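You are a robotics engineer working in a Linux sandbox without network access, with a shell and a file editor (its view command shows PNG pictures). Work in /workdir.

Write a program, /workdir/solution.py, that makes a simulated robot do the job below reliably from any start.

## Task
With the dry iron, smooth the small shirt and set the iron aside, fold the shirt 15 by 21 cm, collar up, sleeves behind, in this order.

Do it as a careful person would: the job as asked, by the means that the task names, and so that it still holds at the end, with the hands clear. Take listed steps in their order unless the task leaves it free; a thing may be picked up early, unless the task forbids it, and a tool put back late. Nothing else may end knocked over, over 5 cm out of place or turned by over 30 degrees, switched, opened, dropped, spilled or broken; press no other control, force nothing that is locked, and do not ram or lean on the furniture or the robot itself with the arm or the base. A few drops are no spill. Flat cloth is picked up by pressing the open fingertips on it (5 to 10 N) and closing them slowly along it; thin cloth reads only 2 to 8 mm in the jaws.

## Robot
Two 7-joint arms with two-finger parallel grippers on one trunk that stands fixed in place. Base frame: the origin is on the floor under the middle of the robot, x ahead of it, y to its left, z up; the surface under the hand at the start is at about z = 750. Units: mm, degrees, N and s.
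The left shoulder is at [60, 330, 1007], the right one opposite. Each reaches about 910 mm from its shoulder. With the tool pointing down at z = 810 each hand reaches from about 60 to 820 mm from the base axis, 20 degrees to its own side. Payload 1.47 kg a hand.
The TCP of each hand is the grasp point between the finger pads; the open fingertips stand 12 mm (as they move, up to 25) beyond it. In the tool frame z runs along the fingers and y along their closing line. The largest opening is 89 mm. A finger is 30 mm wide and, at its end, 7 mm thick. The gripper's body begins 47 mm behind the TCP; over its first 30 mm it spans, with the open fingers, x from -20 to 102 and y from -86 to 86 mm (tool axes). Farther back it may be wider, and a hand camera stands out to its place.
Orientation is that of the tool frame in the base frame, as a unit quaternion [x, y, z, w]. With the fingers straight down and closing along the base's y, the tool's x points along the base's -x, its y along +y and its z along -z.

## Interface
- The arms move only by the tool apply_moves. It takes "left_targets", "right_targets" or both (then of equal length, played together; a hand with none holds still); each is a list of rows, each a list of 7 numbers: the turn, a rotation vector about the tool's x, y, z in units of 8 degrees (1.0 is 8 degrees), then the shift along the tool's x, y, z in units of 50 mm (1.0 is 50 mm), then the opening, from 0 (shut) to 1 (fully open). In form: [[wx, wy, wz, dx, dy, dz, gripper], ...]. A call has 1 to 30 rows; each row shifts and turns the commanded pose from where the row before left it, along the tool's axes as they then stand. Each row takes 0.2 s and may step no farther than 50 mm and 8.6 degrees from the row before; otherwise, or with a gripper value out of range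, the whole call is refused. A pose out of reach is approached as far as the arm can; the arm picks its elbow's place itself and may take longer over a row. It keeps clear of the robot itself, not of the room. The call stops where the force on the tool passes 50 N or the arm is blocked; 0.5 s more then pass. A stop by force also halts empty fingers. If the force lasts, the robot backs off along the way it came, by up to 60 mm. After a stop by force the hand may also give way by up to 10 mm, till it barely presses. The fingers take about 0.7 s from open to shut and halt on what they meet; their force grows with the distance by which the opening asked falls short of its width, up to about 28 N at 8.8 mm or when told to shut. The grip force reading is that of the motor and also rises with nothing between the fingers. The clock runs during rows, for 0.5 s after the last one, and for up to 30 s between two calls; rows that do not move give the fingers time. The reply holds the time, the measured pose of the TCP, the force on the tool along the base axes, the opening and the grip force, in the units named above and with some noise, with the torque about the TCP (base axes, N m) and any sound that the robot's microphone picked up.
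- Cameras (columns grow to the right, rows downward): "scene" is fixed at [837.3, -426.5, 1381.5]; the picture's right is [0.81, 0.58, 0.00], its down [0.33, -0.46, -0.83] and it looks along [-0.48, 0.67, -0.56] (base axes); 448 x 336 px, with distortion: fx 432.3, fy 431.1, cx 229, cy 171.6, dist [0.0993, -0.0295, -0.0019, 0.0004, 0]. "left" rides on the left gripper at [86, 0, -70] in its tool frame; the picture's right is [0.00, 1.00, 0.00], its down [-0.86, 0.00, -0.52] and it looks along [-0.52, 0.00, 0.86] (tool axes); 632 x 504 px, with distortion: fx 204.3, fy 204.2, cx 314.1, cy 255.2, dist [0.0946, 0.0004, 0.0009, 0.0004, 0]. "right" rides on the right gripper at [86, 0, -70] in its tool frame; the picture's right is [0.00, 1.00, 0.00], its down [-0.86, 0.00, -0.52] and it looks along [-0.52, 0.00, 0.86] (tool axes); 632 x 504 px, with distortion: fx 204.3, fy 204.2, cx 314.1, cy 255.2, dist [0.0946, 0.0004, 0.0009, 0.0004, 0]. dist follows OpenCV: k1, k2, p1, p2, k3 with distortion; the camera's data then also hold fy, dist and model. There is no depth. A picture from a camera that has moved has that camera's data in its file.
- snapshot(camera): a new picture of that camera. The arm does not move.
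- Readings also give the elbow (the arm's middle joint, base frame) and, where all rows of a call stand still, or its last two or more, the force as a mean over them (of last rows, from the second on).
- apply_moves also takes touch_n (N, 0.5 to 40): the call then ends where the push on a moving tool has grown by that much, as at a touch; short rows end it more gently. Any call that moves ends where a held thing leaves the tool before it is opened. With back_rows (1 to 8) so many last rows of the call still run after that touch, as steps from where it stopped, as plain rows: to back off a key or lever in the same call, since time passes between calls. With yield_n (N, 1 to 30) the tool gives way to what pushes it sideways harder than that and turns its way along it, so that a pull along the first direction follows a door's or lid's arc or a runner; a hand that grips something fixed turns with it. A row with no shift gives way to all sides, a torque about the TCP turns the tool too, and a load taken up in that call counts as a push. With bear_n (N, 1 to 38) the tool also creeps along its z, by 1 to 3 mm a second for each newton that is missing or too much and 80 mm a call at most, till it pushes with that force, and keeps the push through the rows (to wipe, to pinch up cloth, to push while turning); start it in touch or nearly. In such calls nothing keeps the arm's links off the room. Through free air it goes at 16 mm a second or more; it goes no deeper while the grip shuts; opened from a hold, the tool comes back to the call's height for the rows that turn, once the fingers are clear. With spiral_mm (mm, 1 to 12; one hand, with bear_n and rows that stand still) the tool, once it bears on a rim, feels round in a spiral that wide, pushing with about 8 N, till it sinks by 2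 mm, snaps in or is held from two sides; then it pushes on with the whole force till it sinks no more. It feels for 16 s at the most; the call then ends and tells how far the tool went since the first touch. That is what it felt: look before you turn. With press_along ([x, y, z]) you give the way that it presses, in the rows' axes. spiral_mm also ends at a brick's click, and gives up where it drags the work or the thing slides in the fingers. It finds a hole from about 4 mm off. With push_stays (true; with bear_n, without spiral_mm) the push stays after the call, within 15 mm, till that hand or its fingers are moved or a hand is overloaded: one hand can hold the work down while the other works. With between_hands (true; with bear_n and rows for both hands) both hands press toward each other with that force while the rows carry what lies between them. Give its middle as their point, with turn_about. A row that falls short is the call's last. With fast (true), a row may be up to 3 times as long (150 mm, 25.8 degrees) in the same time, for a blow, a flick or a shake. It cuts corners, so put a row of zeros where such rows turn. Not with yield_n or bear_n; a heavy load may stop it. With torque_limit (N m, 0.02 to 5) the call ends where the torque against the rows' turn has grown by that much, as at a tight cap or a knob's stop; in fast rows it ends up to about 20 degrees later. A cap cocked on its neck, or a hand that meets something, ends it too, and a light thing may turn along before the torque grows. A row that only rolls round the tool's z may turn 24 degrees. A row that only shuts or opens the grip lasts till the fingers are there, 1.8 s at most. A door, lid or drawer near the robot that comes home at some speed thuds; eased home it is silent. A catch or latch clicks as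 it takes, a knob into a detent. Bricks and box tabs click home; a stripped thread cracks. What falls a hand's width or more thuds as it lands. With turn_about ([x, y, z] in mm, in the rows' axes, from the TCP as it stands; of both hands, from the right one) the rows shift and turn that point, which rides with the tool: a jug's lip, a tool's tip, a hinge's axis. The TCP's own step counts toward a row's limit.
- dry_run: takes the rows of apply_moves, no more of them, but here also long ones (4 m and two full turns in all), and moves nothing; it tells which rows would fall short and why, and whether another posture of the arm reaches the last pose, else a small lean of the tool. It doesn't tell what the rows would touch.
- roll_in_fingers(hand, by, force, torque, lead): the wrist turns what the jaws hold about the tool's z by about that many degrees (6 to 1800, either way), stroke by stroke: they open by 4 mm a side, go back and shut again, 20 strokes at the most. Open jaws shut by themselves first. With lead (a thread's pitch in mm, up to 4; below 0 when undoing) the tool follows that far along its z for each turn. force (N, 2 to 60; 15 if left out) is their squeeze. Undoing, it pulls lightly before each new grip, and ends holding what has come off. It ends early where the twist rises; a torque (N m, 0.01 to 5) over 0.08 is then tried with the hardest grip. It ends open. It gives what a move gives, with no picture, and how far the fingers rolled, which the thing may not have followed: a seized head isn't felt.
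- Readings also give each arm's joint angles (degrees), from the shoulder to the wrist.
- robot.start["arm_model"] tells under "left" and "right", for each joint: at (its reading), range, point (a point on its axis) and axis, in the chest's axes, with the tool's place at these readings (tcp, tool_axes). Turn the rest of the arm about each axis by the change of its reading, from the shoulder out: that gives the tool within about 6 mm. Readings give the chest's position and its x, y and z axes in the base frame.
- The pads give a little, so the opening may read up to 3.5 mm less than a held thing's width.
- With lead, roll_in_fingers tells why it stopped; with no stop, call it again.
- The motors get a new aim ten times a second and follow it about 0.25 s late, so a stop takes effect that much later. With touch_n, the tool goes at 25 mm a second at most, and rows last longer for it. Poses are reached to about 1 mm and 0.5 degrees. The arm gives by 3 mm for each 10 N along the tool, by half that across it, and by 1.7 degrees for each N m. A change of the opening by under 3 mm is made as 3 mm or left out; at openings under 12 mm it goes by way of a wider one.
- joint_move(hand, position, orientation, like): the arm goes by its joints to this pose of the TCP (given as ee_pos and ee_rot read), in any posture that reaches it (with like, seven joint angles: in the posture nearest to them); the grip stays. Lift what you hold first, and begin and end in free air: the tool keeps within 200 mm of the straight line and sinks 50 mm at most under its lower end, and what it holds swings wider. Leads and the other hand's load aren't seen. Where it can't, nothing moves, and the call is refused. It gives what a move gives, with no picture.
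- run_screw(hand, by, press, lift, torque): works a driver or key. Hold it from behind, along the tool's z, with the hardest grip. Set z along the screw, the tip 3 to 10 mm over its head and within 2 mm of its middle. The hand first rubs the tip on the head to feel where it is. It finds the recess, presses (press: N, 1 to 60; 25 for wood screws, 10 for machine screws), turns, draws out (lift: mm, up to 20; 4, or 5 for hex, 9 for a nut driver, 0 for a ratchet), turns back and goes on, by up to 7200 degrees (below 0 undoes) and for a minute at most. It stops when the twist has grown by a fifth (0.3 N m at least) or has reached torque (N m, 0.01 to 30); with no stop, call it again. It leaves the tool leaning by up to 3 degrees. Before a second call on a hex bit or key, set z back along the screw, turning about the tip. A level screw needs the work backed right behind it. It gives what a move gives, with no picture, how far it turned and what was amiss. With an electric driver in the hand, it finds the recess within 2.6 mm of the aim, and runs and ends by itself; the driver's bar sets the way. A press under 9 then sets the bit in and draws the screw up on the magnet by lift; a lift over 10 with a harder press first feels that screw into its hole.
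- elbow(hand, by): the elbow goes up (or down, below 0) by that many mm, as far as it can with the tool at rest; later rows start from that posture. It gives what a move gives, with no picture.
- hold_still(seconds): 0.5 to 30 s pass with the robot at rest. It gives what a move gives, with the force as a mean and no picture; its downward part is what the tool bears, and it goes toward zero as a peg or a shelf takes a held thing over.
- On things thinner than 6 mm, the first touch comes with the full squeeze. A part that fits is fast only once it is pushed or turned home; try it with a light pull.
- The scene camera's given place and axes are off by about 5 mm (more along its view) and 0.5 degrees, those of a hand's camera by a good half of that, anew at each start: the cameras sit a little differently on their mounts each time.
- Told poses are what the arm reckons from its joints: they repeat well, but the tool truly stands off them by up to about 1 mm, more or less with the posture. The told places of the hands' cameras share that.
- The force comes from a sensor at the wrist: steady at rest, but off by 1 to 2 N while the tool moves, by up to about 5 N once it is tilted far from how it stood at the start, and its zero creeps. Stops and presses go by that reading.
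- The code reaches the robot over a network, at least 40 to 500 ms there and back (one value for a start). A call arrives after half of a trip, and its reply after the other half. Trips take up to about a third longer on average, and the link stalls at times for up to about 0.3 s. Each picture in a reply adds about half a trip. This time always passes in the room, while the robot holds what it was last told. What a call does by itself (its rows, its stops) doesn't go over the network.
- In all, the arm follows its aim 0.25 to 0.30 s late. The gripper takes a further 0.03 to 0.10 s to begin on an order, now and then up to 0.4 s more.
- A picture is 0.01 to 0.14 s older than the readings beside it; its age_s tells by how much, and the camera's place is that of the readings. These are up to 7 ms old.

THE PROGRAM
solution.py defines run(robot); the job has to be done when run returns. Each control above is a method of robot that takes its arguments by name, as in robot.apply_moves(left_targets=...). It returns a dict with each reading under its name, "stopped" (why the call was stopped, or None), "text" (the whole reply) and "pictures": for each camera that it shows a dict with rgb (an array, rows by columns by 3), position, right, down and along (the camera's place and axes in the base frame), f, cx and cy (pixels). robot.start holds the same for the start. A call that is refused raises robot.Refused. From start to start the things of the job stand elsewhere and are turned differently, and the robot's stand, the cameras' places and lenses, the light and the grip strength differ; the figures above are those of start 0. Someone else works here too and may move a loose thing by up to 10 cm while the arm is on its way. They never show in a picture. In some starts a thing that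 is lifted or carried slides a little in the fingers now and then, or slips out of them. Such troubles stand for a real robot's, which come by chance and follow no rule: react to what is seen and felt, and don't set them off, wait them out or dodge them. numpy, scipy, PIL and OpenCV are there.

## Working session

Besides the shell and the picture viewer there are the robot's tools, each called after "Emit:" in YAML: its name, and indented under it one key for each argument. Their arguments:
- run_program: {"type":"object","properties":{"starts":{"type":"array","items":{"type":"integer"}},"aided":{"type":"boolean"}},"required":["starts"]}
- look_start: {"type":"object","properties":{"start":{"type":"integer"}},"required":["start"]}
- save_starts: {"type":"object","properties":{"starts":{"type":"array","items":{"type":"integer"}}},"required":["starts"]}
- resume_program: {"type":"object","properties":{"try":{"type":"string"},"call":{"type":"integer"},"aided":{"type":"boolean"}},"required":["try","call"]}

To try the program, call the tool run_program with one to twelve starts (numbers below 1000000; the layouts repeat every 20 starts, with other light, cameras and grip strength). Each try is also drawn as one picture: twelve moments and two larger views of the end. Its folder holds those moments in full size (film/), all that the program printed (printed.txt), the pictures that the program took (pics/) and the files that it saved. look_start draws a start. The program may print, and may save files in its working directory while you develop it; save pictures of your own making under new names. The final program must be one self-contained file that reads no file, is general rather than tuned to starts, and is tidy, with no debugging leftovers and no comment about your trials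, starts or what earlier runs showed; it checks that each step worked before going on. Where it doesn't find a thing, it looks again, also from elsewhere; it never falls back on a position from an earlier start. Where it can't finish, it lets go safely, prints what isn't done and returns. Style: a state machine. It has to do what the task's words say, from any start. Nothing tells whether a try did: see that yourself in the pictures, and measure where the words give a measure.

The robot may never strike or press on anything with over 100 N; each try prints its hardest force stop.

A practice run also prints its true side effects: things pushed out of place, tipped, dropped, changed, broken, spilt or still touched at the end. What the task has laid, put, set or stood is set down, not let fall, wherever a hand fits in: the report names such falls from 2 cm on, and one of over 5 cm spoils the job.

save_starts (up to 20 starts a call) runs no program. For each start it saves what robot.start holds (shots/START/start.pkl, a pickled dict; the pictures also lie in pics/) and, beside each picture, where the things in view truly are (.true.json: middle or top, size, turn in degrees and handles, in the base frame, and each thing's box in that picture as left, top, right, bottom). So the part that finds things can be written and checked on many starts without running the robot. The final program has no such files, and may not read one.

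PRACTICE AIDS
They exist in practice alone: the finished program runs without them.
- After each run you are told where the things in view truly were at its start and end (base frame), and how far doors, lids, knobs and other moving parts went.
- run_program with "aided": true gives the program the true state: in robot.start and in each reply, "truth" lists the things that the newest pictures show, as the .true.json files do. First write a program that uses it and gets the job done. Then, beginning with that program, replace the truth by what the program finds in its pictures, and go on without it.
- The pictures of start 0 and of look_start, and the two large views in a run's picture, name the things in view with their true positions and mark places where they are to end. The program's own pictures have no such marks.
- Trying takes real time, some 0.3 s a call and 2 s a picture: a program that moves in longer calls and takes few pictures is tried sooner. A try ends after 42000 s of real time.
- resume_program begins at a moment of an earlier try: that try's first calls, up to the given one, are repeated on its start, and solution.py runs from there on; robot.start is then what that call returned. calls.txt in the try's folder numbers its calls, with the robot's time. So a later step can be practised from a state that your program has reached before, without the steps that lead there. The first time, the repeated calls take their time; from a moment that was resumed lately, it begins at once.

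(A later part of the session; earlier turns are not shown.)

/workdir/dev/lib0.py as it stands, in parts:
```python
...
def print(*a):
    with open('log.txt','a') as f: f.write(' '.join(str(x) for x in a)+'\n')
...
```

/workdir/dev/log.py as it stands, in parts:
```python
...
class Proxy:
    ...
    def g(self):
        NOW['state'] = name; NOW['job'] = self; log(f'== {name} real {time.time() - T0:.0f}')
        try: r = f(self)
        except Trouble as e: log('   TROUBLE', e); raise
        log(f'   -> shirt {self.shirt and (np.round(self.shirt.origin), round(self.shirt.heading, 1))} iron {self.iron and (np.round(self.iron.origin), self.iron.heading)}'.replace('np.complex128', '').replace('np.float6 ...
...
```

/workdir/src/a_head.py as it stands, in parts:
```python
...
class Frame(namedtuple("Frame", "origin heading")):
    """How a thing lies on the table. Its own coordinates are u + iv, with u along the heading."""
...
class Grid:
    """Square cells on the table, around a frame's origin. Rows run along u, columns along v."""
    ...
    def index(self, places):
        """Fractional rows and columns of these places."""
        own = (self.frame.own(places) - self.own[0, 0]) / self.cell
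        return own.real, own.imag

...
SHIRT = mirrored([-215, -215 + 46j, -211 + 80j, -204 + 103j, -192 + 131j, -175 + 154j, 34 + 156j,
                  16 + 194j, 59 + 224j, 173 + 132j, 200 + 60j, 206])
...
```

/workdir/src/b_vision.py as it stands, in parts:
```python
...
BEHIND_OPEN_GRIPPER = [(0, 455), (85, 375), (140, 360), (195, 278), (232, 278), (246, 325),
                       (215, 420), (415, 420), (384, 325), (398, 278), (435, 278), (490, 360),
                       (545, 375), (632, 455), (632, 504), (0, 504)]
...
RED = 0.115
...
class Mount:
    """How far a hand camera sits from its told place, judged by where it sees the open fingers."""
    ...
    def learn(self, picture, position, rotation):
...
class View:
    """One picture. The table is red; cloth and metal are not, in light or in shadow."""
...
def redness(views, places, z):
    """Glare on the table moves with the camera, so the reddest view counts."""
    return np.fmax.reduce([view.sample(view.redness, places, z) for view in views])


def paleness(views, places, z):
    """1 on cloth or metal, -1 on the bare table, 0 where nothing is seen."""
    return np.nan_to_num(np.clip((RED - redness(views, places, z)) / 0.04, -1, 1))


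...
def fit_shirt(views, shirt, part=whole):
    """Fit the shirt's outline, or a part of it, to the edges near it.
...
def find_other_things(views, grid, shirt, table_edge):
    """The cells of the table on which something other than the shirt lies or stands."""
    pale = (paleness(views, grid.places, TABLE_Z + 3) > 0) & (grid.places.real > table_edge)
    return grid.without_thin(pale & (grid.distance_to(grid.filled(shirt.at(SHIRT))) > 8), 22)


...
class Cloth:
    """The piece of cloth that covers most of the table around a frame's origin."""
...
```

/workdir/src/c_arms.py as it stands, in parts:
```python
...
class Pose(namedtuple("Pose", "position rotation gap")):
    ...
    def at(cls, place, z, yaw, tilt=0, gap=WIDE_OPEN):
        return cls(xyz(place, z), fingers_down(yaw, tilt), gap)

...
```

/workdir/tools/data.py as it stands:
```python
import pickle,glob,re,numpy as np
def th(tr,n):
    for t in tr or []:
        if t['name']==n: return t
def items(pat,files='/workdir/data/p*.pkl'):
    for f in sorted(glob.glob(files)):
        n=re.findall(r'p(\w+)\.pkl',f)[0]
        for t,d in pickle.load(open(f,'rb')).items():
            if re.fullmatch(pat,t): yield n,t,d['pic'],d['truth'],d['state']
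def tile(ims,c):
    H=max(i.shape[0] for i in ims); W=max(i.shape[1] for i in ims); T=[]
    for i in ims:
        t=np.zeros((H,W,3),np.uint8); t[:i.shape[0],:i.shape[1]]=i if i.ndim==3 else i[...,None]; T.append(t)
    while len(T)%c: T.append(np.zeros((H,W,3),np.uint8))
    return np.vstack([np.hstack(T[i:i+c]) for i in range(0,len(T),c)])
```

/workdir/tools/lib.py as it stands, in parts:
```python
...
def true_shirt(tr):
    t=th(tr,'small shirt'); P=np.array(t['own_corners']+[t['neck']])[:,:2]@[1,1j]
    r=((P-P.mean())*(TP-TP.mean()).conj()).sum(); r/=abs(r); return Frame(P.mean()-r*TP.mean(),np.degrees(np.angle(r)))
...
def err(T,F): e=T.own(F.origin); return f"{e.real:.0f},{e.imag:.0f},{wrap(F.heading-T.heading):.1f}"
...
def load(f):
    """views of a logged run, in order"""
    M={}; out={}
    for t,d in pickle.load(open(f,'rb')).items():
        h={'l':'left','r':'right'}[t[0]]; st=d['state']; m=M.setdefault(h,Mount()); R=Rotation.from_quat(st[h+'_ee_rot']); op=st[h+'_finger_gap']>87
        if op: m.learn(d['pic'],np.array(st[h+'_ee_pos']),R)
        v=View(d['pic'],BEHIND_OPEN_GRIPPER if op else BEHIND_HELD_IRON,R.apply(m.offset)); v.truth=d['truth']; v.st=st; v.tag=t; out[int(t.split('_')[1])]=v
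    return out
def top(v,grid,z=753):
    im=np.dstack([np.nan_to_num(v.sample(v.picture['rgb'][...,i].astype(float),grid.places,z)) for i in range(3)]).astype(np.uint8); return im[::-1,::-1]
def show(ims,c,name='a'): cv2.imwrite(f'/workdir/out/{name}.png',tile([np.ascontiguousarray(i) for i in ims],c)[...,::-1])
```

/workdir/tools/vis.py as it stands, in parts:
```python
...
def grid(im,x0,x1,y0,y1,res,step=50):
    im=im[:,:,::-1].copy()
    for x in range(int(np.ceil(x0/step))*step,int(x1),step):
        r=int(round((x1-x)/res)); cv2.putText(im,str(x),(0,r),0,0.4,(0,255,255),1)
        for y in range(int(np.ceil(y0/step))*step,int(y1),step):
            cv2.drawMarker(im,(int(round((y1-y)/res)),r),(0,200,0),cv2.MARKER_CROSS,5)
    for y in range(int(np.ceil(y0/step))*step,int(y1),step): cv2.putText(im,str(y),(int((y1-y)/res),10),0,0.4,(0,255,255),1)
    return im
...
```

View /workdir/runs/013_start6/film.png

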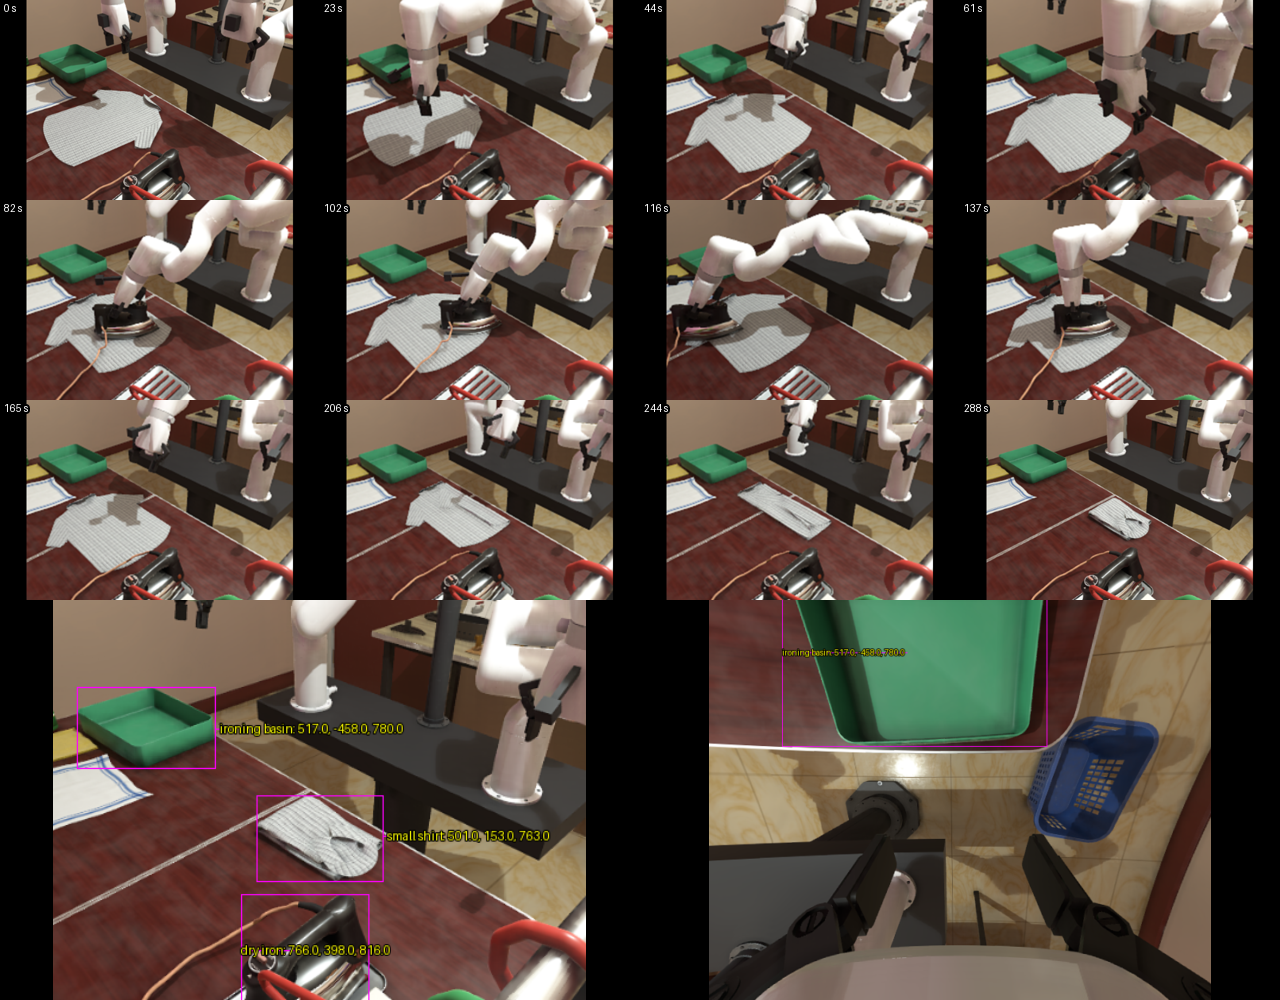

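```bash
cd /workdir && cat > tools/lg.py <<'E'
import sys,re
# lg.py file [from to] : compact log; S/I shown only if changed by > 3
f=sys.argv[1]; a,b=(int(sys.argv[2]),int(sys.argv[3])) if len(sys.argv)>3 else (0,9999)
only=len(sys.argv)==3
pS=pI=None; n=0
for l in open(f):
    l=l.rstrip('\n'); m=re.match(r'  (\d+) t',l)
    if m: n=int(m[1])
    if not a<=n<=b: continue
    S=re.search(r' S(-?\d+,.*?) top(\d+)',l); I=re.search(r' I\[(.*?)\] y(\S+) t(\S+)',l)
    l2=l
    if S: l2=l2.replace(S[0],'')
    if I: l2=l2.replace(I[0],'')
    l2=l2.replace(' g88.8','').replace('appl ','').replace('the force on the tool changed by as much as was asked; the c','touch').replace('left hand out of reach, approached as far as the arm can','OOR').replace('right hand out of reach, approached as far as the arm can','OOR').replace('(1 is at the shoulder)','').replace('.0,',',').replace('.0]',']')
    if only and m and not ('STOP' in l or 'TEXT' in l): continue
    if 'snap' in l2 and not only:
        l2=''
    if S:
        v=[int(x) for x in re.findall(r'-?\d+',S[1])]
        if pS is None or max(abs(x-y) for x,y in zip(v,pS))>3: l2+=S[0]; pS=v
    if I:
        v=[int(x) for x in re.findall(r'-?\d+',I[0])]
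        if pI is None or max(abs(x-y) for x,y in zip(v,pI))>1: l2+=I[0].replace(', ',','); pI=v
    if l2.strip(): print(l2.strip())
E
for n in 2 3 4; do echo "#### $n"; python3 tools/lg.py data/r13_$n.txt s | cut -c1-220 | paste -sd' ' | sed 's/== /\n/g' | sed 's/real [0-9]* //'; done
```

```text
#### 2

locate_shirt -> shirt ((452-117j), (177.9)) iron None S-174,-151,1 -175,156,2 172,134,3 173,-128,3 205,3,6 top777 I[544,252,861] y0 t0 
align_shirt -> shirt ((451-119j), (178.1)) iron None 
turn_shirt -> shirt ((451-119j), (178.1)) iron None S156,-196,1 -151,-199,2 -135,147,1 127,152,2 -5,181,6 top778 
align_shirt -> shirt ((451-94j), (-90.7)) iron None S-175,-152,1 -171,155,2 174,132,1 173,-130,2 206,2,6 top778 
turn_shirt -> shirt ((451-94j), (-90.7)) iron None S-173,-82,1 -174,223,1 173,200,1 173,-57,1 206,72,6 top779 
align_shirt -> shirt ((520-94j), (-90.6)) iron None S-172,-151,1 -173,154,1 174,131,1 174,-126,1 207,2,6 top779 
locate_iron -> shirt ((520-94j), (-90.6)) iron ((536+249j), (0)) 
take_iron -> shirt ((520-94j), (-90.6)) iron ((542+252j), (1)) I[544,252,893] y1 t0 
smooth -> shirt ((520-94j), (-90.6)) iron ((542+252j), (1)) I[522,-42,893] y137 t0 
locate_rest -> shirt ((520-94j), (-90.6)) iron ((542+252j), (1)) I[448,-2,893] y138 t0 
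put_iron 55 t104.6 L[542,253,854] F[0.3,0.5,-8.8] g28.1 q[-46,21,58,122,-24,49,-152] STOP stopped in row 5 (left hand): touch I[544,252,861] y1 t0 -> shirt ((520-94j), (-90.6)) iron ((543+255j), (0)) 
align_shirt -> shirt ((520-94j), (-90.5)) iron ((543+255j), (0)) 
turn_shirt -> shirt ((520-94j), (-90.5)) iron ((543+255j), (0)) S-174,-77,1 -174,228,1 173,208,1 173,-50,1 206,78,6 top779 
align_shirt -> shirt ((595-93j), (-90.2)) iron ((543+255j), (0)) S-173,-151,1 -172,154,1 175,131,1 174,-127,1 208,2,6 top779 
locate_iron -> shirt ((595-93j), (-90.2)) iron ((537+249j), (1)) 
take_iron -> shirt ((595-93j), (-90.2)) iron ((542+250j), (3)) I[544,250,892] y3 t0 
smooth 95 t177.3 L[596,-46,848] F[0.3,-0.2,-6.3] g28.1 q[14,48,32,74,-26,66,7] STOP stopped in row 5 (left hand): touch I[593,-45,854] y138 t0 -> shirt ((595-93j), (-90.2)) iron ((542+250j), (3)) S-150,-221,1 -254,65,2 79,154,1 165,-92,2 154,42,6 top779 I[593,-45,896] y138 t0 
locate_rest -> shirt ((595-93j), (-90.2)) iron ((542+250j), (3)) I[448,-2,895] y138 t1 
put_iron 113 t248.4 L[541,252,851] F[0.7,0.6,-8.6] g28.1 q[-11,13,21,122,-6,46,-165] STOP stopped in row 5 (left hand): touch I[542,252,861] y1 t0 -> shirt ((595-93j), (-90.2)) iron ((539+255j), (-1)) 
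give_up -> shirt ((595-93j), (-90.2)) iron ((539+255j), (-1)) 
withdraw -> shirt ((595-93j), (-90.2)) iron ((539+255j), (-1))
#### 3

locate_shirt -> shirt ((602-20j), (174.0)) iron None S-174,-154,1 -176,153,1 171,133,3 174,-129,4 205,2,6 top778 I[694,352,861] y0 t0 
align_shirt -> shirt ((602-19j), (174.2)) iron None 
turn_shirt -> shirt ((602-19j), (174.2)) iron None S134,-187,1 -172,-214,1 -182,129,1 77,156,2 -56,174,6 top778 
align_shirt -> shirt ((638+5j), (-90.4)) iron None S-174,-153,1 -172,154,1 170,133,1 173,-128,2 203,3,6 top778 
turn_shirt TROUBLE the shirt has been moved 
align_shirt -> shirt ((638+5j), (-90.4)) iron None 
turn_shirt -> shirt ((638+5j), (-90.4)) iron None S-173,-99,1 -175,205,1 172,185,1 174,-72,1 204,56,6 top778 
align_shirt -> shirt ((692+5j), (-90.4)) iron None S-173,-153,1 -176,151,1 172,131,1 173,-126,1 204,2,6 top778 
locate_iron -> shirt ((692+5j), (-90.4)) iron ((693+355j), (-1)) 
take_iron -> shirt ((692+5j), (-90.4)) iron ((693+351j), (1)) I[694,351,894] y1 t0 
smooth -> shirt ((692+5j), (-90.4)) iron ((693+351j), (1)) I[693,54,893] y138 t0 
locate_rest -> shirt ((692+5j), (-90.4)) iron ((693+351j), (1)) I[600,96,894] y138 t0 
put_iron 70 t124.6 L[694,351,853] F[0.3,-0.2,-7.1] g28.1 q[-34,49,48,80,-38,68,-161] STOP stopped in row 5 (left hand): touch I[695,351,861] y1 t0 -> shirt ((692+5j), (-90.4)) iron ((693+351j), (2)) 
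align_shirt -> shirt ((692+5j), (-90.5)) iron ((693+351j), (2)) 
turn_shirt -> shirt ((692+5j), (-90.5)) iron ((693+351j), (2)) S-173,-83,1 -176,222,1 171,202,1 174,-55,1 204,73,6 top778 
give_up -> shirt ((692+5j), (-90.5)) iron ((693+351j), (2)) 
withdraw -> shirt ((692+5j), (-90.5)) iron ((693+351j), (2))
#### 4

locate_shirt -> shirt ((553-72j), (-168.7)) iron None S-175,-155,1 -175,152,1 172,129,3 173,-133,4 205,-2,6 top778 I[644,302,861] y0 t0 
align_shirt -> shirt ((553-71j), (-168.7)) iron None 
turn_shirt -> shirt ((553-71j), (-168.7)) iron None S78,-218,1 -223,-153,1 -132,181,1 125,128,2 3,185,6 top778 
align_shirt -> shirt ((585-53j), (-90.1)) iron None S-180,-152,1 -176,155,1 169,132,1 168,-130,2 200,1,6 top778 
locate_iron -> shirt ((585-53j), (-90.1)) iron ((640+305j), (-2)) 
take_iron -> shirt ((585-53j), (-90.1)) iron ((643+303j), (-1)) I[644,303,893] y-1 t0 
smooth -> shirt ((585-53j), (-90.1)) iron ((643+303j), (-1)) I[584,-5,893] y138 t0 
locate_rest -> shirt ((585-53j), (-90.1)) iron ((643+303j), (-1)) I[551,49,894] y138 t0 
put_iron 40 t80.8 L[643,303,853] F[0.4,-0.2,-7.8] g28.0 q[-40,42,54,95,-37,63,-156] STOP stopped in row 5 (left hand): touch I[644,303,861] y-1 t0 -> shirt ((585-53j), (-90.1)) iron ((643+307j), (-3)) 
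align_shirt -> shirt ((585-54j), (-90.3)) iron ((643+307j), (-3)) 
locate_iron -> shirt ((585-54j), (-90.3)) iron ((639+307j), (-3)) 
take_iron -> shirt ((585-54j), (-90.3)) iron ((643+306j), (-3)) I[643,306,892] y-3 t0 
smooth 65 t128.9 L[586,-6,847] F[0.2,0.2,-6.1] g28.0 q[10,41,31,85,-23,61,4] STOP stopped in row 5 (left hand): touch I[585,-5,854] y138 t1 -> shirt ((585-54j), (-90.3)) iron ((643+306j), (-3)) S-164,-159,1 -189,146,2 156,145,1 172,-114,1 195,16,6 top780 I[587,-4,894] y138 t1 
locate_rest -> shirt ((585-54j), (-90.3)) iron ((643+306j), (-3)) I[551,48,894] y138 t1 
put_iron 84 t199.3 L[643,304,854] F[0.3,0.1,-8.7] g28.0 q[-22,32,30,97,-18,56,-167] STOP stopped in row 5 (left hand): touch I[643,304,862] y-1 t0 -> shirt ((585-54j), (-90.3)) iron ((641+305j), (-2)) 
align_shirt -> shirt None iron ((641+305j), (-2)) 
locate_shirt -> shirt ((588-54j), (-85.9)) iron ((641+305j), (-2)) S-176,-148,1 -177,157,2 167,129,1 162,-130,1 195,-2,6 top780 
align_shirt -> shirt None iron ((641+305j), (-2)) 
locate_shirt -> shirt ((588-54j), (-85.8)) iron ((641+305j), (-2)) 
give_up -> shirt ((588-54j), (-85.8)) iron ((641+305j), (-2)) 
withdraw -> shirt ((588-54j), (-85.8)) iron ((641+305j), (-2))
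```

```bash
cd /workdir && cat > /tmp/c.py <<'E'
exec(open('/workdir/tools/lib.py').read())
for n in (0,2,3,4,5,6,11,13,15,17,18,201):
    P=pickle.load(open(f'data/r13_{n}.pkl','rb')); k=list(P)
    T=true_shirt(P[k[0]]['truth'])
    print(n,np.round(T.origin),P[k[1]]['state']['edge'],round(P[k[1]]['state']['edge']-T.origin.real))
ims=[]
for n in (2,3):
    V=load(f'data/r13_{n}.pkl'); ks=[k for k in V if 'align' in V[k].tag][3:6]; vs=[V[k] for k in ks]
    sh=true_shirt(vs[0].truth); e=vs[0].st['edge']; g=Grid(Frame(sh.origin,0),420,420,2)
    o=find_other_things(vs,g,sh,e)
    ims+=[top(vs[0],g),top(vs[1],g),np.dstack([o*255,(paleness(vs,g.places,753)>0)*120,(g.places.real<e)*200]).astype(np.uint8)[::-1,::-1]]
show(ims,3)
E
python3 /tmp/c.py
```

```text
0 (502-20j) 247.33140527806393 -254
2 (452-120j) 200.17880263861605 -251
3 (602-20j) 350.13664704691723 -252
4 (552-70j) 300.7010112277642 -251
5 (650-120j) 403.5381604904304 -246
6 (652+30j) 399.2673489820702 -252
11 (552-170j) 301.13448605486724 -251
13 (499-120j) 246.9957804756383 -252
15 (599+30j) 349.32496499338913 -250
17 (602+30j) 350.002385564924 -252
18 (649+30j) 398.1432076856778 -251
201 (499-70j) 251.0643131883749 -248
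```

View /workdir/out/a.png

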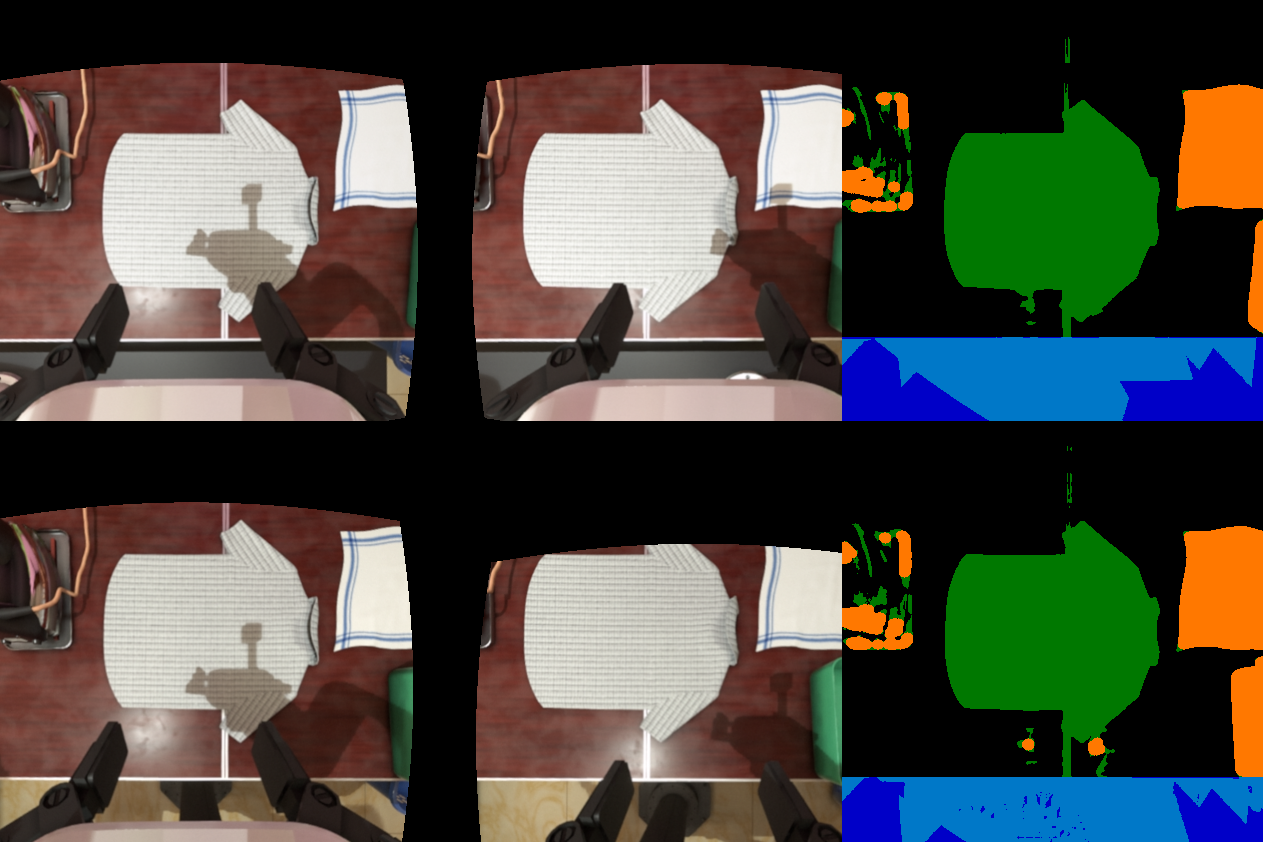

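```bash
cd /workdir && cat > /tmp/c.py <<'E'
exec(open('/workdir/tools/lib.py').read())
for n in (0,201,2,13,15,4,11,6):
    P=pickle.load(open(f'data/r13_{n}.pkl','rb'))
    print(n)
    for k,d in P.items():
        if any(w in k for w in('smooth','locate_rest','take_iron','put_iron')) and int(k.split('_')[1])<75: print('  ',k,np.round(d['state']['left_ee_pos']),np.round(d['state']['left_joint angles']).astype(int),np.round(d['state']['left_elbow']))
E
python3 /tmp/c.py; cat tools/kin.py; head -c 1500 runs/013_start0/calls.txt
```

```text
0
   l_30_take_iron [591. 354. 923.] [ -60   30   67  105  -30   65 -164] [ 184.  445. 1252.]
   l_35_smooth [501.  52. 887.] [-10  20  46 112 -17  55   2] [ 199.  316. 1270.]
   l_51_smooth [501.  55. 886.] [-94 -27 119 112  28  58 -29] [ 115.  178. 1257.]
   l_53_locate_rest [498.  97. 885.] [-92 -22 116 118  24  55 -31] [ 112.  202. 1270.]
   l_60_take_iron [572. 306. 922.] [-171  -11  174  112    1   58 -176] [ 165.  320. 1285.]
   l_66_take_iron [573. 305. 922.] [-170  -11  172  112    1   58 -176] [ 165.  318. 1285.]
   l_72_take_iron [573. 304. 922.] [-169  -11  171  112    2   58 -176] [ 165.  317. 1285.]
201
   l_30_take_iron [590. 302. 922.] [ -54   29   67  106  -30   65 -158] [ 195.  432. 1252.]
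   l_35_smooth [499.   6. 885.] [ -1  25  43 106 -20  57   8] [ 220.  298. 1256.]
   l_51_smooth [496.   7. 886.] [-109  -23  141  106   17   57  -17] [ 141.  196. 1260.]
   l_53_locate_rest [499.  47. 886.] [-109  -20  138  112   16   55  -20] [ 137.  213. 1270.]
   l_60_take_iron [585. 280. 922.] [-169  -13  174  108    1   59 -176] [ 177.  312. 1280.]
   l_66_take_iron [579. 281. 921.] [-167  -12  172  109    2   58 -176] [ 172.  311. 1282.]
   l_72_take_iron [577. 281. 922.] [-169  -12  174  110    1   58 -176] [ 170.  314. 1283.]
2
   l_45_take_iron [535. 249. 922.] [ -61   20   77  117  -23   61 -154] [ 158.  404. 1278.]
   l_50_smooth [525. -43. 885.] [  9  34  37  92 -22  62  10] [ 249.  267. 1228.]
   l_52_locate_rest [450.  -3. 887.] [  0  18  44 114 -16  54  10] [ 187.  294. 1274.]
   l_59_put_iron [542. 253. 922.] [ -52   13   64  117  -14   58 -160] [ 153.  372. 1287.]
13
   l_30_take_iron [587. 250. 922.] [ -47   30   66  105  -30   65 -152] [ 206.  417. 1251.]
   l_35_smooth [496. -45. 886.] [  9  30  38  98 -21  60  12] [ 233.  270. 1242.]
   l_51_smooth [495. -44. 886.] [-112  -28  148   98   17   60  -12] [ 153.  177. 1245.]
   l_53_locate_rest [499.  -2. 886.] [-112  -24  145  105   16   57  -16] [ 147.  196. 1258.]
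   l_60_put_iron [590. 253. 922.] [-159  -15  166  106    4   60 -175] [ 182.  297. 1276.]
15
   l_30_take_iron [694. 401. 922.] [ -42   51   60   72  -43   80 -162] [ 272.  457. 1172.]
   l_35_smooth [600. 106. 887.] [-11  33  42  95 -24  62  -4] [ 255.  333. 1232.]
   l_51_smooth [597. 109. 886.] [  4  27  21  96 -11  59 -13] [ 235.  297. 1246.]
   l_53_locate_rest [598. 144. 886.] [  1  25  21 100 -10  58 -16] [ 226.  308. 1253.]
   l_60_put_iron [690. 399. 922.] [ -30   40   36   75  -23   72 -172] [ 266.  414. 1205.]
4
   l_30_take_iron [640. 305. 922.] [ -43   37   59   92  -34   70 -159] [ 236.  431. 1225.]
   l_35_smooth [584.  -6. 886.] [  8  38  34  83 -22  65   3] [ 269.  271. 1210.]
   l_37_locate_rest [551.  48. 886.] [ -1  27  36 100 -18  59   0] [ 231.  301. 1249.]
   l_44_put_iron [643. 303. 922.] [ -41   37   57   91  -33   70 -158] [ 240.  426. 1224.]
   l_58_take_iron [640. 307. 922.] [ -43   37   59   92  -33   70 -160] [ 235.  432. 1225.]
   l_63_smooth [586.  -5. 887.] [  8  38  33  83 -22  65   3] [ 269.  271. 1211.]
11
   l_30_take_iron [642. 197. 923.] [ -29   40   57   87  -34   72 -149] [ 265.  391. 1214.]
   l_35_smooth [569. -72. 886.] [ 19  43  30  74 -22  68   7] [ 272.  230. 1190.]
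   l_50_smooth [568. -69. 886.] [ 28  40  15  74 -11  67   2] [ 255.  211. 1198.]
   l_52_locate_rest [548. -53. 886.] [ 26  34  16  84 -10  63   2] [ 239.  227. 1221.]
   l_59_put_iron [641. 202. 923.] [ -16   31   37   88  -20   67 -156] [ 249.  352. 1236.]
6
   l_34_take_iron [737. 397. 924.] [ -28   57   51   51  -41   86 -168] [ 312.  418. 1138.]
   l_39_smooth [650. 107. 886.] [ -5  41  37  80 -25  67  -8] [ 285.  319. 1202.]
   l_55_smooth [653. 111. 886.] [  8  37  17  80 -11  65 -15] [ 272.  284. 1211.]
   l_57_locate_rest [641. 143. 886.] [  5  32  17  87 -10  62 -18] [ 257.  298. 1227.]
   l_64_put_iron [733. 399. 922.] [ -22   51   33   55  -26   80 -173] [ 307.  400. 1158.]
import pickle,numpy as np
from scipy.spatial.transform import Rotation as Rot
from scipy.optimize import least_squares
d=pickle.load(open('/workdir/shots/0/start.pkl','rb'))
AM=d['arm_model']; CH=np.array([0,0,1007.])
def fk(h,q,full=False):
    m=AM[h]; R=np.eye(3); t=np.zeros(3); pts=[]
    for a,p,q0,qi in zip(m['axis'],m['point'],m['at'],q):
        a=np.array(a)/np.linalg.norm(a); p=np.array(p)
        pts.append(R@p+t+CH)
        S=Rot.from_rotvec(a*np.radians(qi-q0)).as_matrix()
        t=t+R@(p-S@p); R=R@S
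    P=R@np.array(m['tcp'])+t+CH; T=R@np.array(m['tool_axes']).T
    return (P,T,pts) if full else (P,T)
def ik(h,P,T,q0):
    rg=np.array(AM[h]['range'])
    def f(q):
        p,t=fk(h,q); return np.r_[p-P,Rot.from_matrix(t@T.T).as_rotvec()*300,0.003*(q-q0)]
    r=least_squares(f,q0,bounds=(rg[:,0],rg[:,1]))
    return r.x,np.linalg.norm(r.fun[:6])
def out(yaw=0,tilt=0): return (Rot.from_euler('z',yaw,degrees=True)*Rot.from_euler('y',-tilt,degrees=True)*Rot.from_euler('x',180,degrees=True))
if __name__=='__main__':
    np.set_printoptions(precision=1,suppress=True)
    for h in AM:
        P,T,pts=fk(h,np.zeros(7),True); print(h,P,T,np.array(pts))
    for z in (762,856):
        for tilt in (0,10,20,30,40,50):
            lo,hi=600,950
            for _ in range(9):
                m=(lo+hi)/2
                q,e=ik('left',np.array([60+m,330,z]),out(0,tilt).as_matrix(),np.array([0,60,0,60,0,60,0.]))
                if e<0.5: lo=m;ql=q
                else: hi=m
            print(z,tilt,round(lo),ql)
    for P,y,t in (([600,350,856],0,30),([300,100,856],-45,30),([350,-100,856],-45,30),([300,-150,856],-30,30),([400,0,1000],0,31)):
        print(P,ik('left',np.array(P,float),out(y,t).as_matrix(),np.array([30,20,0,100,0,60,0.])))
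1 4.6 s joint_move
2 9.5 s joint_move
3 9.7 s snapshot
4 11.8 s apply_moves
5 11.9 s snapshot
6 14.1 s apply_moves
7 14.3 s snapshot
8 17.0 s apply_moves
9 17.1 s snapshot
10 20.4 s joint_move
11 22.4 s joint_move
12 24.0 s apply_moves
13 24.1 s snapshot
14 24.6 s snapshot
15 26.3 s apply_moves
16 27.6 s apply_moves
17 31.9 s apply_moves
18 33.6 s apply_moves
19 37.1 s apply_moves
20 37.3 s snapshot
21 40.1 s apply_moves
22 40.3 s snapshot
23 43.1 s apply_moves
24 43.2 s snapshot
25 46.6 s joint_move
26 48.5 s joint_move
27 48.7 s snapshot
28 54.0 s joint_move
29 55.1 s apply_moves
30 55.3 s snapshot
31 57.6 s apply_moves
32 59.1 s apply_moves
33 60.4 s apply_moves
34 66.0 s apply_moves
35 66.2 s snapshot
36 67.6 s apply_moves
37 69.5 s apply_moves
38 70.6 s apply_moves
39 72.5 s apply_moves
40 79.3 s apply_moves
41 86.0 s apply_moves
42 92.7 s apply_moves
43 99.5 s apply_moves
44 106.2 s apply_moves
45 113.0 s apply_moves
46 119.7 s apply_moves
47 124.0 s apply_moves
48 125.6 s apply_moves
49 127.5 s apply_moves
50 129.0 s apply_moves
51 129.2 s snapshot
52 131.3 s apply_moves
53 131.5 s snapshot
54 136.7 s apply_moves
55 139.3 s apply_moves
56 140.6 s apply_moves
57 141.9 s apply_moves
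58 142.8 s apply_moves
59 144.3 s apply_moves
60 144.5 s snapshot
61 146.9 s apply_moves
62 148.0 s apply_moves
63 149.0 s apply_moves
64 149.9 s apply_moves
65 150.8 s apply_moves
66 151.0 s snapshot
67 153.7 s apply_moves
68 154.8 s apply_moves
69 155.7 s apply_moves
70 156.7 s apply_moves
```

```bash
cd /workdir && cat > tools/irn.py <<'E'
import sys,re,numpy as np
for f in sys.argv[1:]:
    print('##',f); on=False; P0=None; o=''
    for l in open(f):
        if l.startswith('=='):
            if on and o: print(o)
            on='smooth' in l; P0=None; o=''
        if not on: continue
        if 'TROUBLE' in l: o+=' TROUBLE'
        m=re.match(r'  (\d+) t\S+ appl L\[(.*?)\] F\[(.*?)\]',l); S=re.search(r' S(-?\d+,.*?) top(\d+)',l); I=re.search(r' t(\d+)$',l.strip())
        if not(m and S): continue
        P=np.array([[int(x) for x in p.split(',')] for p in S[1].split()]); P=P[:,0]+1j*P[:,1]
        if P0 is None: P0=P
        r=np.angle(((P-P.mean())*(P0-P0.mean()).conj()).sum(),deg=True); d=P.mean()-P0.mean()
        if float(m[3].split(',')[2])>3: o+=f" | {m[1]}({m[2]}) t{I and I[1]}"+(f" **{d.real:.0f},{d.imag:.0f},{r:.0f}°" if abs(P-P0).max()>3 else '')
        P0=P
E
python3 tools/irn.py data/r13_*.txt
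```

```text
## data/r13_0.txt
 | 40(464,67,848) t0 | 41(582,-22,848) t0 | 42(422,95,848) t0 | 43(373,-98,847) t0 **1,-8,-0° | 44(664,-85,847) t0 **-0,1,0° | 45(604,181,846) t0 **-12,20,6° | 46(374,43,846) t1 | 47(498,50,846) t0 **2,-2,1°
## data/r13_11.txt
 | 40(539,-102,846) t0 | 41(633,-57,845) t0 | 42(475,-125,844) t0 | 43(421,-250,842) t0 **1,1,0° | 44(680,-176,842) t0 **-0,1,0° | 45(515,42,841) t0 | 46(561,-75,841) t0
## data/r13_13.txt
 | 40(469,-88,848) t0 | 41(577,36,848) t0 | 42(439,-134,848) t0 | 43(682,-148,847) t0 **-7,14,4° | 44(550,93,847) t0 **-2,1,1° | 45(370,-111,846) t1 **5,-3,2° | 46(506,-180,843) t0 **42,-30,8° | 47(498,-46,842) t0
## data/r13_15.txt
 | 40(572,65,848) t0 | 41(682,186,848) t0 **-0,-0,0° | 42(541,17,848) t0 | 43(782,3,848) t0 **-6,12,3° | 44(650,245,848) t0 **-1,0,0° | 45(472,31,847) t1 **4,-3,2° | 46(622,-31,846) t0 **43,-26,11° | 47(602,106,846) t0 **-1,-0,-0°
## data/r13_17.txt
 | 83(634,102,848) t0 | 84(752,36,848) t0 | 85(591,128,847) t0 | 86(649,-33,847) t1 | 87(798,121,846) t1 | 88(556,221,845) t1 **-20,9,3° | 89(667,94,845) t0 **13,-4,5°
## data/r13_18.txt
 | 40(646,98,849) t0 | 41(733,115,849) t0 | 42(592,80,848) t0 | 43(520,-66,848) t0 | 44(803,-28,847) t0 | 45(680,238,847) t0 | 46(601,83,846) t0 | 47(664,124,846) t0
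## data/r13_2.txt
 | 98(636,-1,847) t0 | 99(551,-127,847) t0 | 100(654,48,847) t0 | 101(471,-44,847) t0 | 102(558,-174,847) t0 **26,-33,11° | 103(721,-8,845) t1 **-15,10,3° | 104(599,-41,846) t0 **-55,10,4°
## data/r13_201.txt
 | 40(470,-37,848) t0 | 41(580,86,848) t0 | 42(439,-84,847) t0 | 43(682,-97,847) t0 **-6,14,4° | 44(542,143,847) t0 **-1,-0,0° | 45(372,-74,846) t1 **3,-3,2° | 46(517,-128,843) t1 **29,-39,7° | 47(499,5,843) t0 **-1,0,-0°
## data/r13_3.txt
## data/r13_4.txt
 | 68(549,9,848) t0 | 69(668,-80,848) t0 | 70(506,36,848) t0 | 71(528,-136,848) t0 | 72(714,-94,848) t0 **-3,7,2° | 73(560,135,847) t0 **-1,-1,0° | 74(506,-56,847) t0 **3,-2,1° | 75(586,-6,847) t0
## data/r13_5.txt
 TROUBLE
 TROUBLE
 TROUBLE
## data/r13_6.txt
 | 44(615,122,849) t0 | 45(733,33,850) t0 | 46(572,150,849) t0 | 47(522,-42,849) t0 | 48(801,-34,849) t0 **-1,2,0° | 49(711,246,849) t0 | 50(522,51,848) t0 | 51(649,104,848) t0 **0,-1,0°
```

```bash
cd /workdir && cat > /tmp/c.py <<'E'
exec(open('/workdir/tools/lib.py').read())
ims=[]
for n in (2,3,4):
    V=load(f'data/r13_{n}.pkl'); k=[k for k in V if 'smooth' in V[k].tag][0]
    ks=[j for j in V if 'align' in V[j].tag and j<k][-3:]; sh=Frame(*V[k].st['shirt'])
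    c=Cloth([V[j] for j in ks],sh,V[k].st['edge']); v=V[k]
    bare=redness([v],c.grid.places,756)>RED+0.09
    im=top(v,c.grid).copy(); m=(bare&c.mask)[::-1,::-1]; im[m]=(0,255,0)
    cs,_=cv2.findContours(c.mask[::-1,::-1].astype(np.uint8),cv2.RETR_LIST,cv2.CHAIN_APPROX_NONE); cv2.drawContours(im,cs,-1,(0,0,255),1)
    ims.append(im)
for n in (6,):
    V=load(f'data/r13_{n}.pkl'); k=[k for k in V if 'smooth' in V[k].tag][0]
    a=[j for j in V if 'align' in V[j].tag and j<k][-3]; b=[j for j in V if 'align' in V[j].tag and j>k][0]
    for j in (a,b): ims.append(top(V[j],Grid(true_shirt(V[j].truth),238,238,1.4)))
V=load('data/r13_4.pkl'); j=[j for j in V if 'align' in V[j].tag][-3]; ims.append(top(V[j],Grid(true_shirt(V[j].truth),340,340,2)))
show([cv2.resize(i,(400,400)) for i in ims],3)
E
python3 /tmp/c.py
```

```text
(no output)
```

View /workdir/out/a.png

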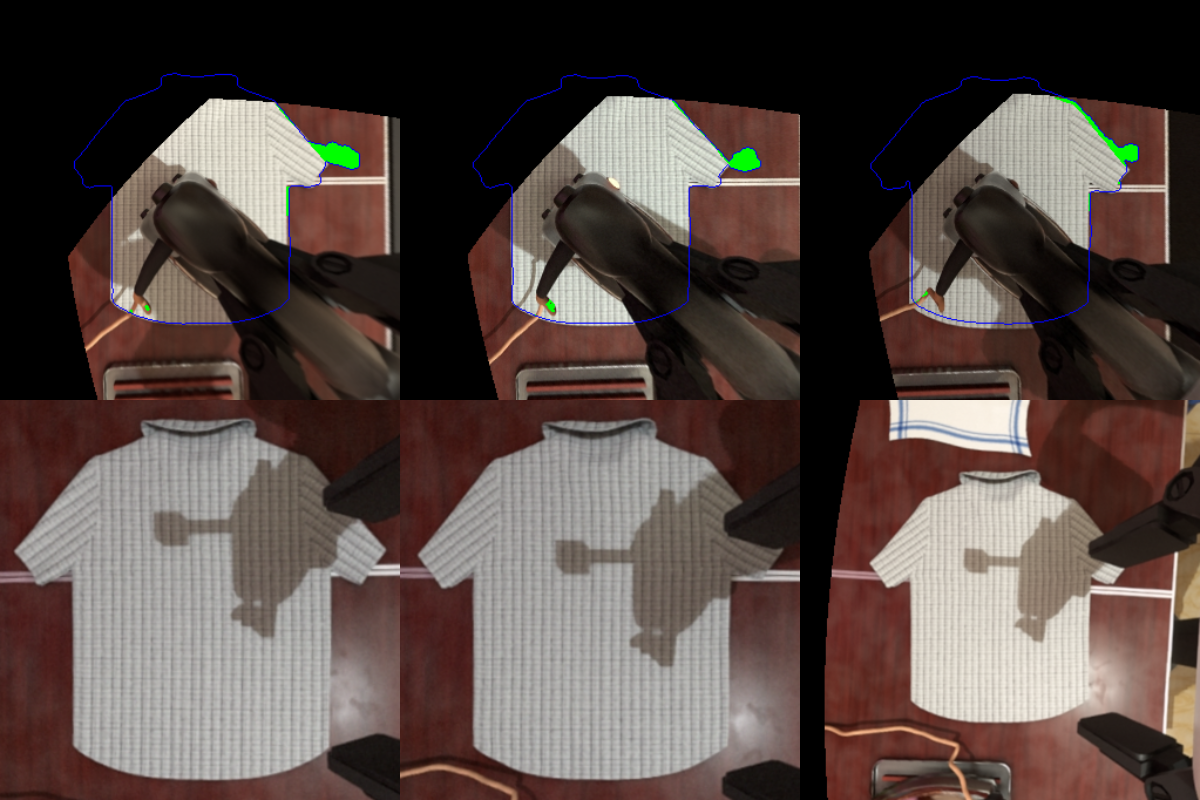

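```bash
cd /workdir && cat > /tmp/c.py <<'E'
exec(open('/workdir/tools/lib.py').read())
for n in (4,17,0,2,3,5,6,11,13,15,18,201):
    M={};o='';seq=[]
    for t,d in pickle.load(open(f'data/r13_{n}.pkl','rb')).items():
        h={'l':'left','r':'right'}[t[0]]; st=d['state']; m=M.setdefault(h,Mount()); R=Rotation.from_quat(st[h+'_ee_rot'])
        if st[h+'_finger_gap']<87: continue
        m.learn(d['pic'],np.array(st[h+'_ee_pos']),R)
        if h=='right' and 'align' in t:
            seq.append(View(d['pic'],BEHIND_OPEN_GRIPPER,R.apply(m.offset)))
            if len(seq)==3:
                T=true_shirt(d['truth']); F,s=fit_shirt(seq,T); o+=f" | {m.offset.round().astype(int)} e{err(T,F)} s{s:.2f}"; seq=[]
    print(n,o,'L',M['left'].offset.round())
E
python3 /tmp/c.py
```

```text
4  | [ 1 -1  0] e-0,2,-0.0 s0.98 | [ 1 -1  1] e4,-1,0.3 s0.87 | [ 1 -1  1] e4,-2,0.1 s0.85 | [ 1 -1  1] e8,-2,1.1 s0.63 | [ 1 -1  1] e7,-2,1.0 s0.63 L [ 2.  2. -1.]
17  | [ 0  3 -1] e-0,-1,-0.2 s0.96 | [0 3 0] e-0,-1,0.1 s0.85 | [0 3 0] e-0,-1,-0.1 s0.89 | [0 3 0] e-1,-1,-0.2 s0.86 | [ 0  3 -1] e4,3,0.6 s0.69 L [-2. -2.  2.]
0  | [ 3 -1  2] e0,-0,-0.1 s0.98 | [ 2 -1  2] e0,-2,0.2 s0.88 L [-1.  1.  2.]
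2  | [ 1  1 -1] e1,-1,0.1 s0.98 | [ 1  2 -2] e-2,-2,0.2 s0.87 | [ 1  2 -2] e-2,-2,-0.1 s0.88 | [ 1  2 -2] e-2,-2,-0.0 s0.89 | [ 1  2 -1] e-3,-2,0.0 s0.92 L [-2. -2.  2.]
3  | [0 1 0] e0,-1,-0.3 s0.96 | [0 1 0] e-0,-2,-0.2 s0.91 | [0 1 0] e-1,-2,-0.2 s0.89 | [0 1 1] e-0,-1,-0.5 s0.94 | [0 1 1] e-0,-1,-0.5 s0.87 L [ 2. -1.  2.]
5  | [ 2  0 -2] e1,0,0.4 s0.95 | [ 2  0 -1] e2,-2,0.4 s0.74 | [ 2  0 -1] e1,0,1.0 s0.94 | [ 2  0 -1] e3,-1,1.1 s0.87 | [ 2  0 -1] e1,-1,0.9 s0.87 L [1. 0. 2.]
6  | [ 0 -1  4] e2,-2,0.0 s0.97 | [-1 -1  4] e-1,-3,0.0 s0.91 | [-1 -1  4] e-0,-3,0.4 s0.85 L [2. 1. 0.]
11  | [-1 -1  1] e-0,-0,0.1 s0.97 | [-2 -1  1] e1,-1,0.3 s0.85 | [-2 -1  1] e1,-2,0.3 s0.88 L [0. 1. 0.]
13  | [-4 -1  5] e-1,0,-0.2 s0.97 | [-3  0  6] e3,-3,0.4 s0.88 | [-3  0  6] e4,1,0.5 s0.63 | [-3  0  6] e5,1,0.6 s0.63 | [-3 -1  6] e5,-0,0.5 s0.61 L [ 1.  2. -4.]
15  | [-2 -1  5] e-0,-0,-0.3 s0.95 | [-2 -1  6] e3,-2,-0.2 s0.89 | [-1 -1  6] e5,4,1.3 s0.60 | [-2 -1  6] e4,4,1.3 s0.58 | [-2 -1  5] e4,4,1.4 s0.58 L [-0.  0.  2.]
18  | [ 2 -2  0] e0,-1,0.3 s0.96 | [ 2 -2  0] e0,-0,0.5 s0.88 | [ 2 -2  0] e1,-1,0.4 s0.91 L [1. 2. 5.]
201  | [ 2 -3  1] e-1,-1,-0.1 s0.96 | [ 2 -3  0] e3,-3,0.5 s0.88 L [ 0. -1. -0.]
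```

```bash
cd /workdir && cat > /tmp/c.py <<'E'
exec(open('/workdir/tools/lib.py').read())
ims=[]
for n in (4,13):
    V=load(f'data/r13_{n}.pkl'); ks=[j for j in V if 'align' in V[j].tag]
    for i in (0,1,3):
        vs=[V[j] for j in ks[3*i:3*i+3]]; T=true_shirt(vs[0].truth); F,s=fit_shirt(vs,T); g=Grid(F,250,250,1.2)
        im=np.nanmedian([np.where(top(v,g)>0,top(v,g),np.nan) for v in vs],axis=0); im=np.nan_to_num(top(vs[0],g)).astype(np.uint8).copy()
        r,c=g.index(F.at(SHIRT)); H=im.shape[0]-1
        cv2.polylines(im,[np.round(np.c_[H-c,H-r]).astype(np.int32)],True,(0,255,0),1); ims.append(im)
show(ims,3)
E
python3 /tmp/c.py 2>/dev/null
```

```text
(no output)
```

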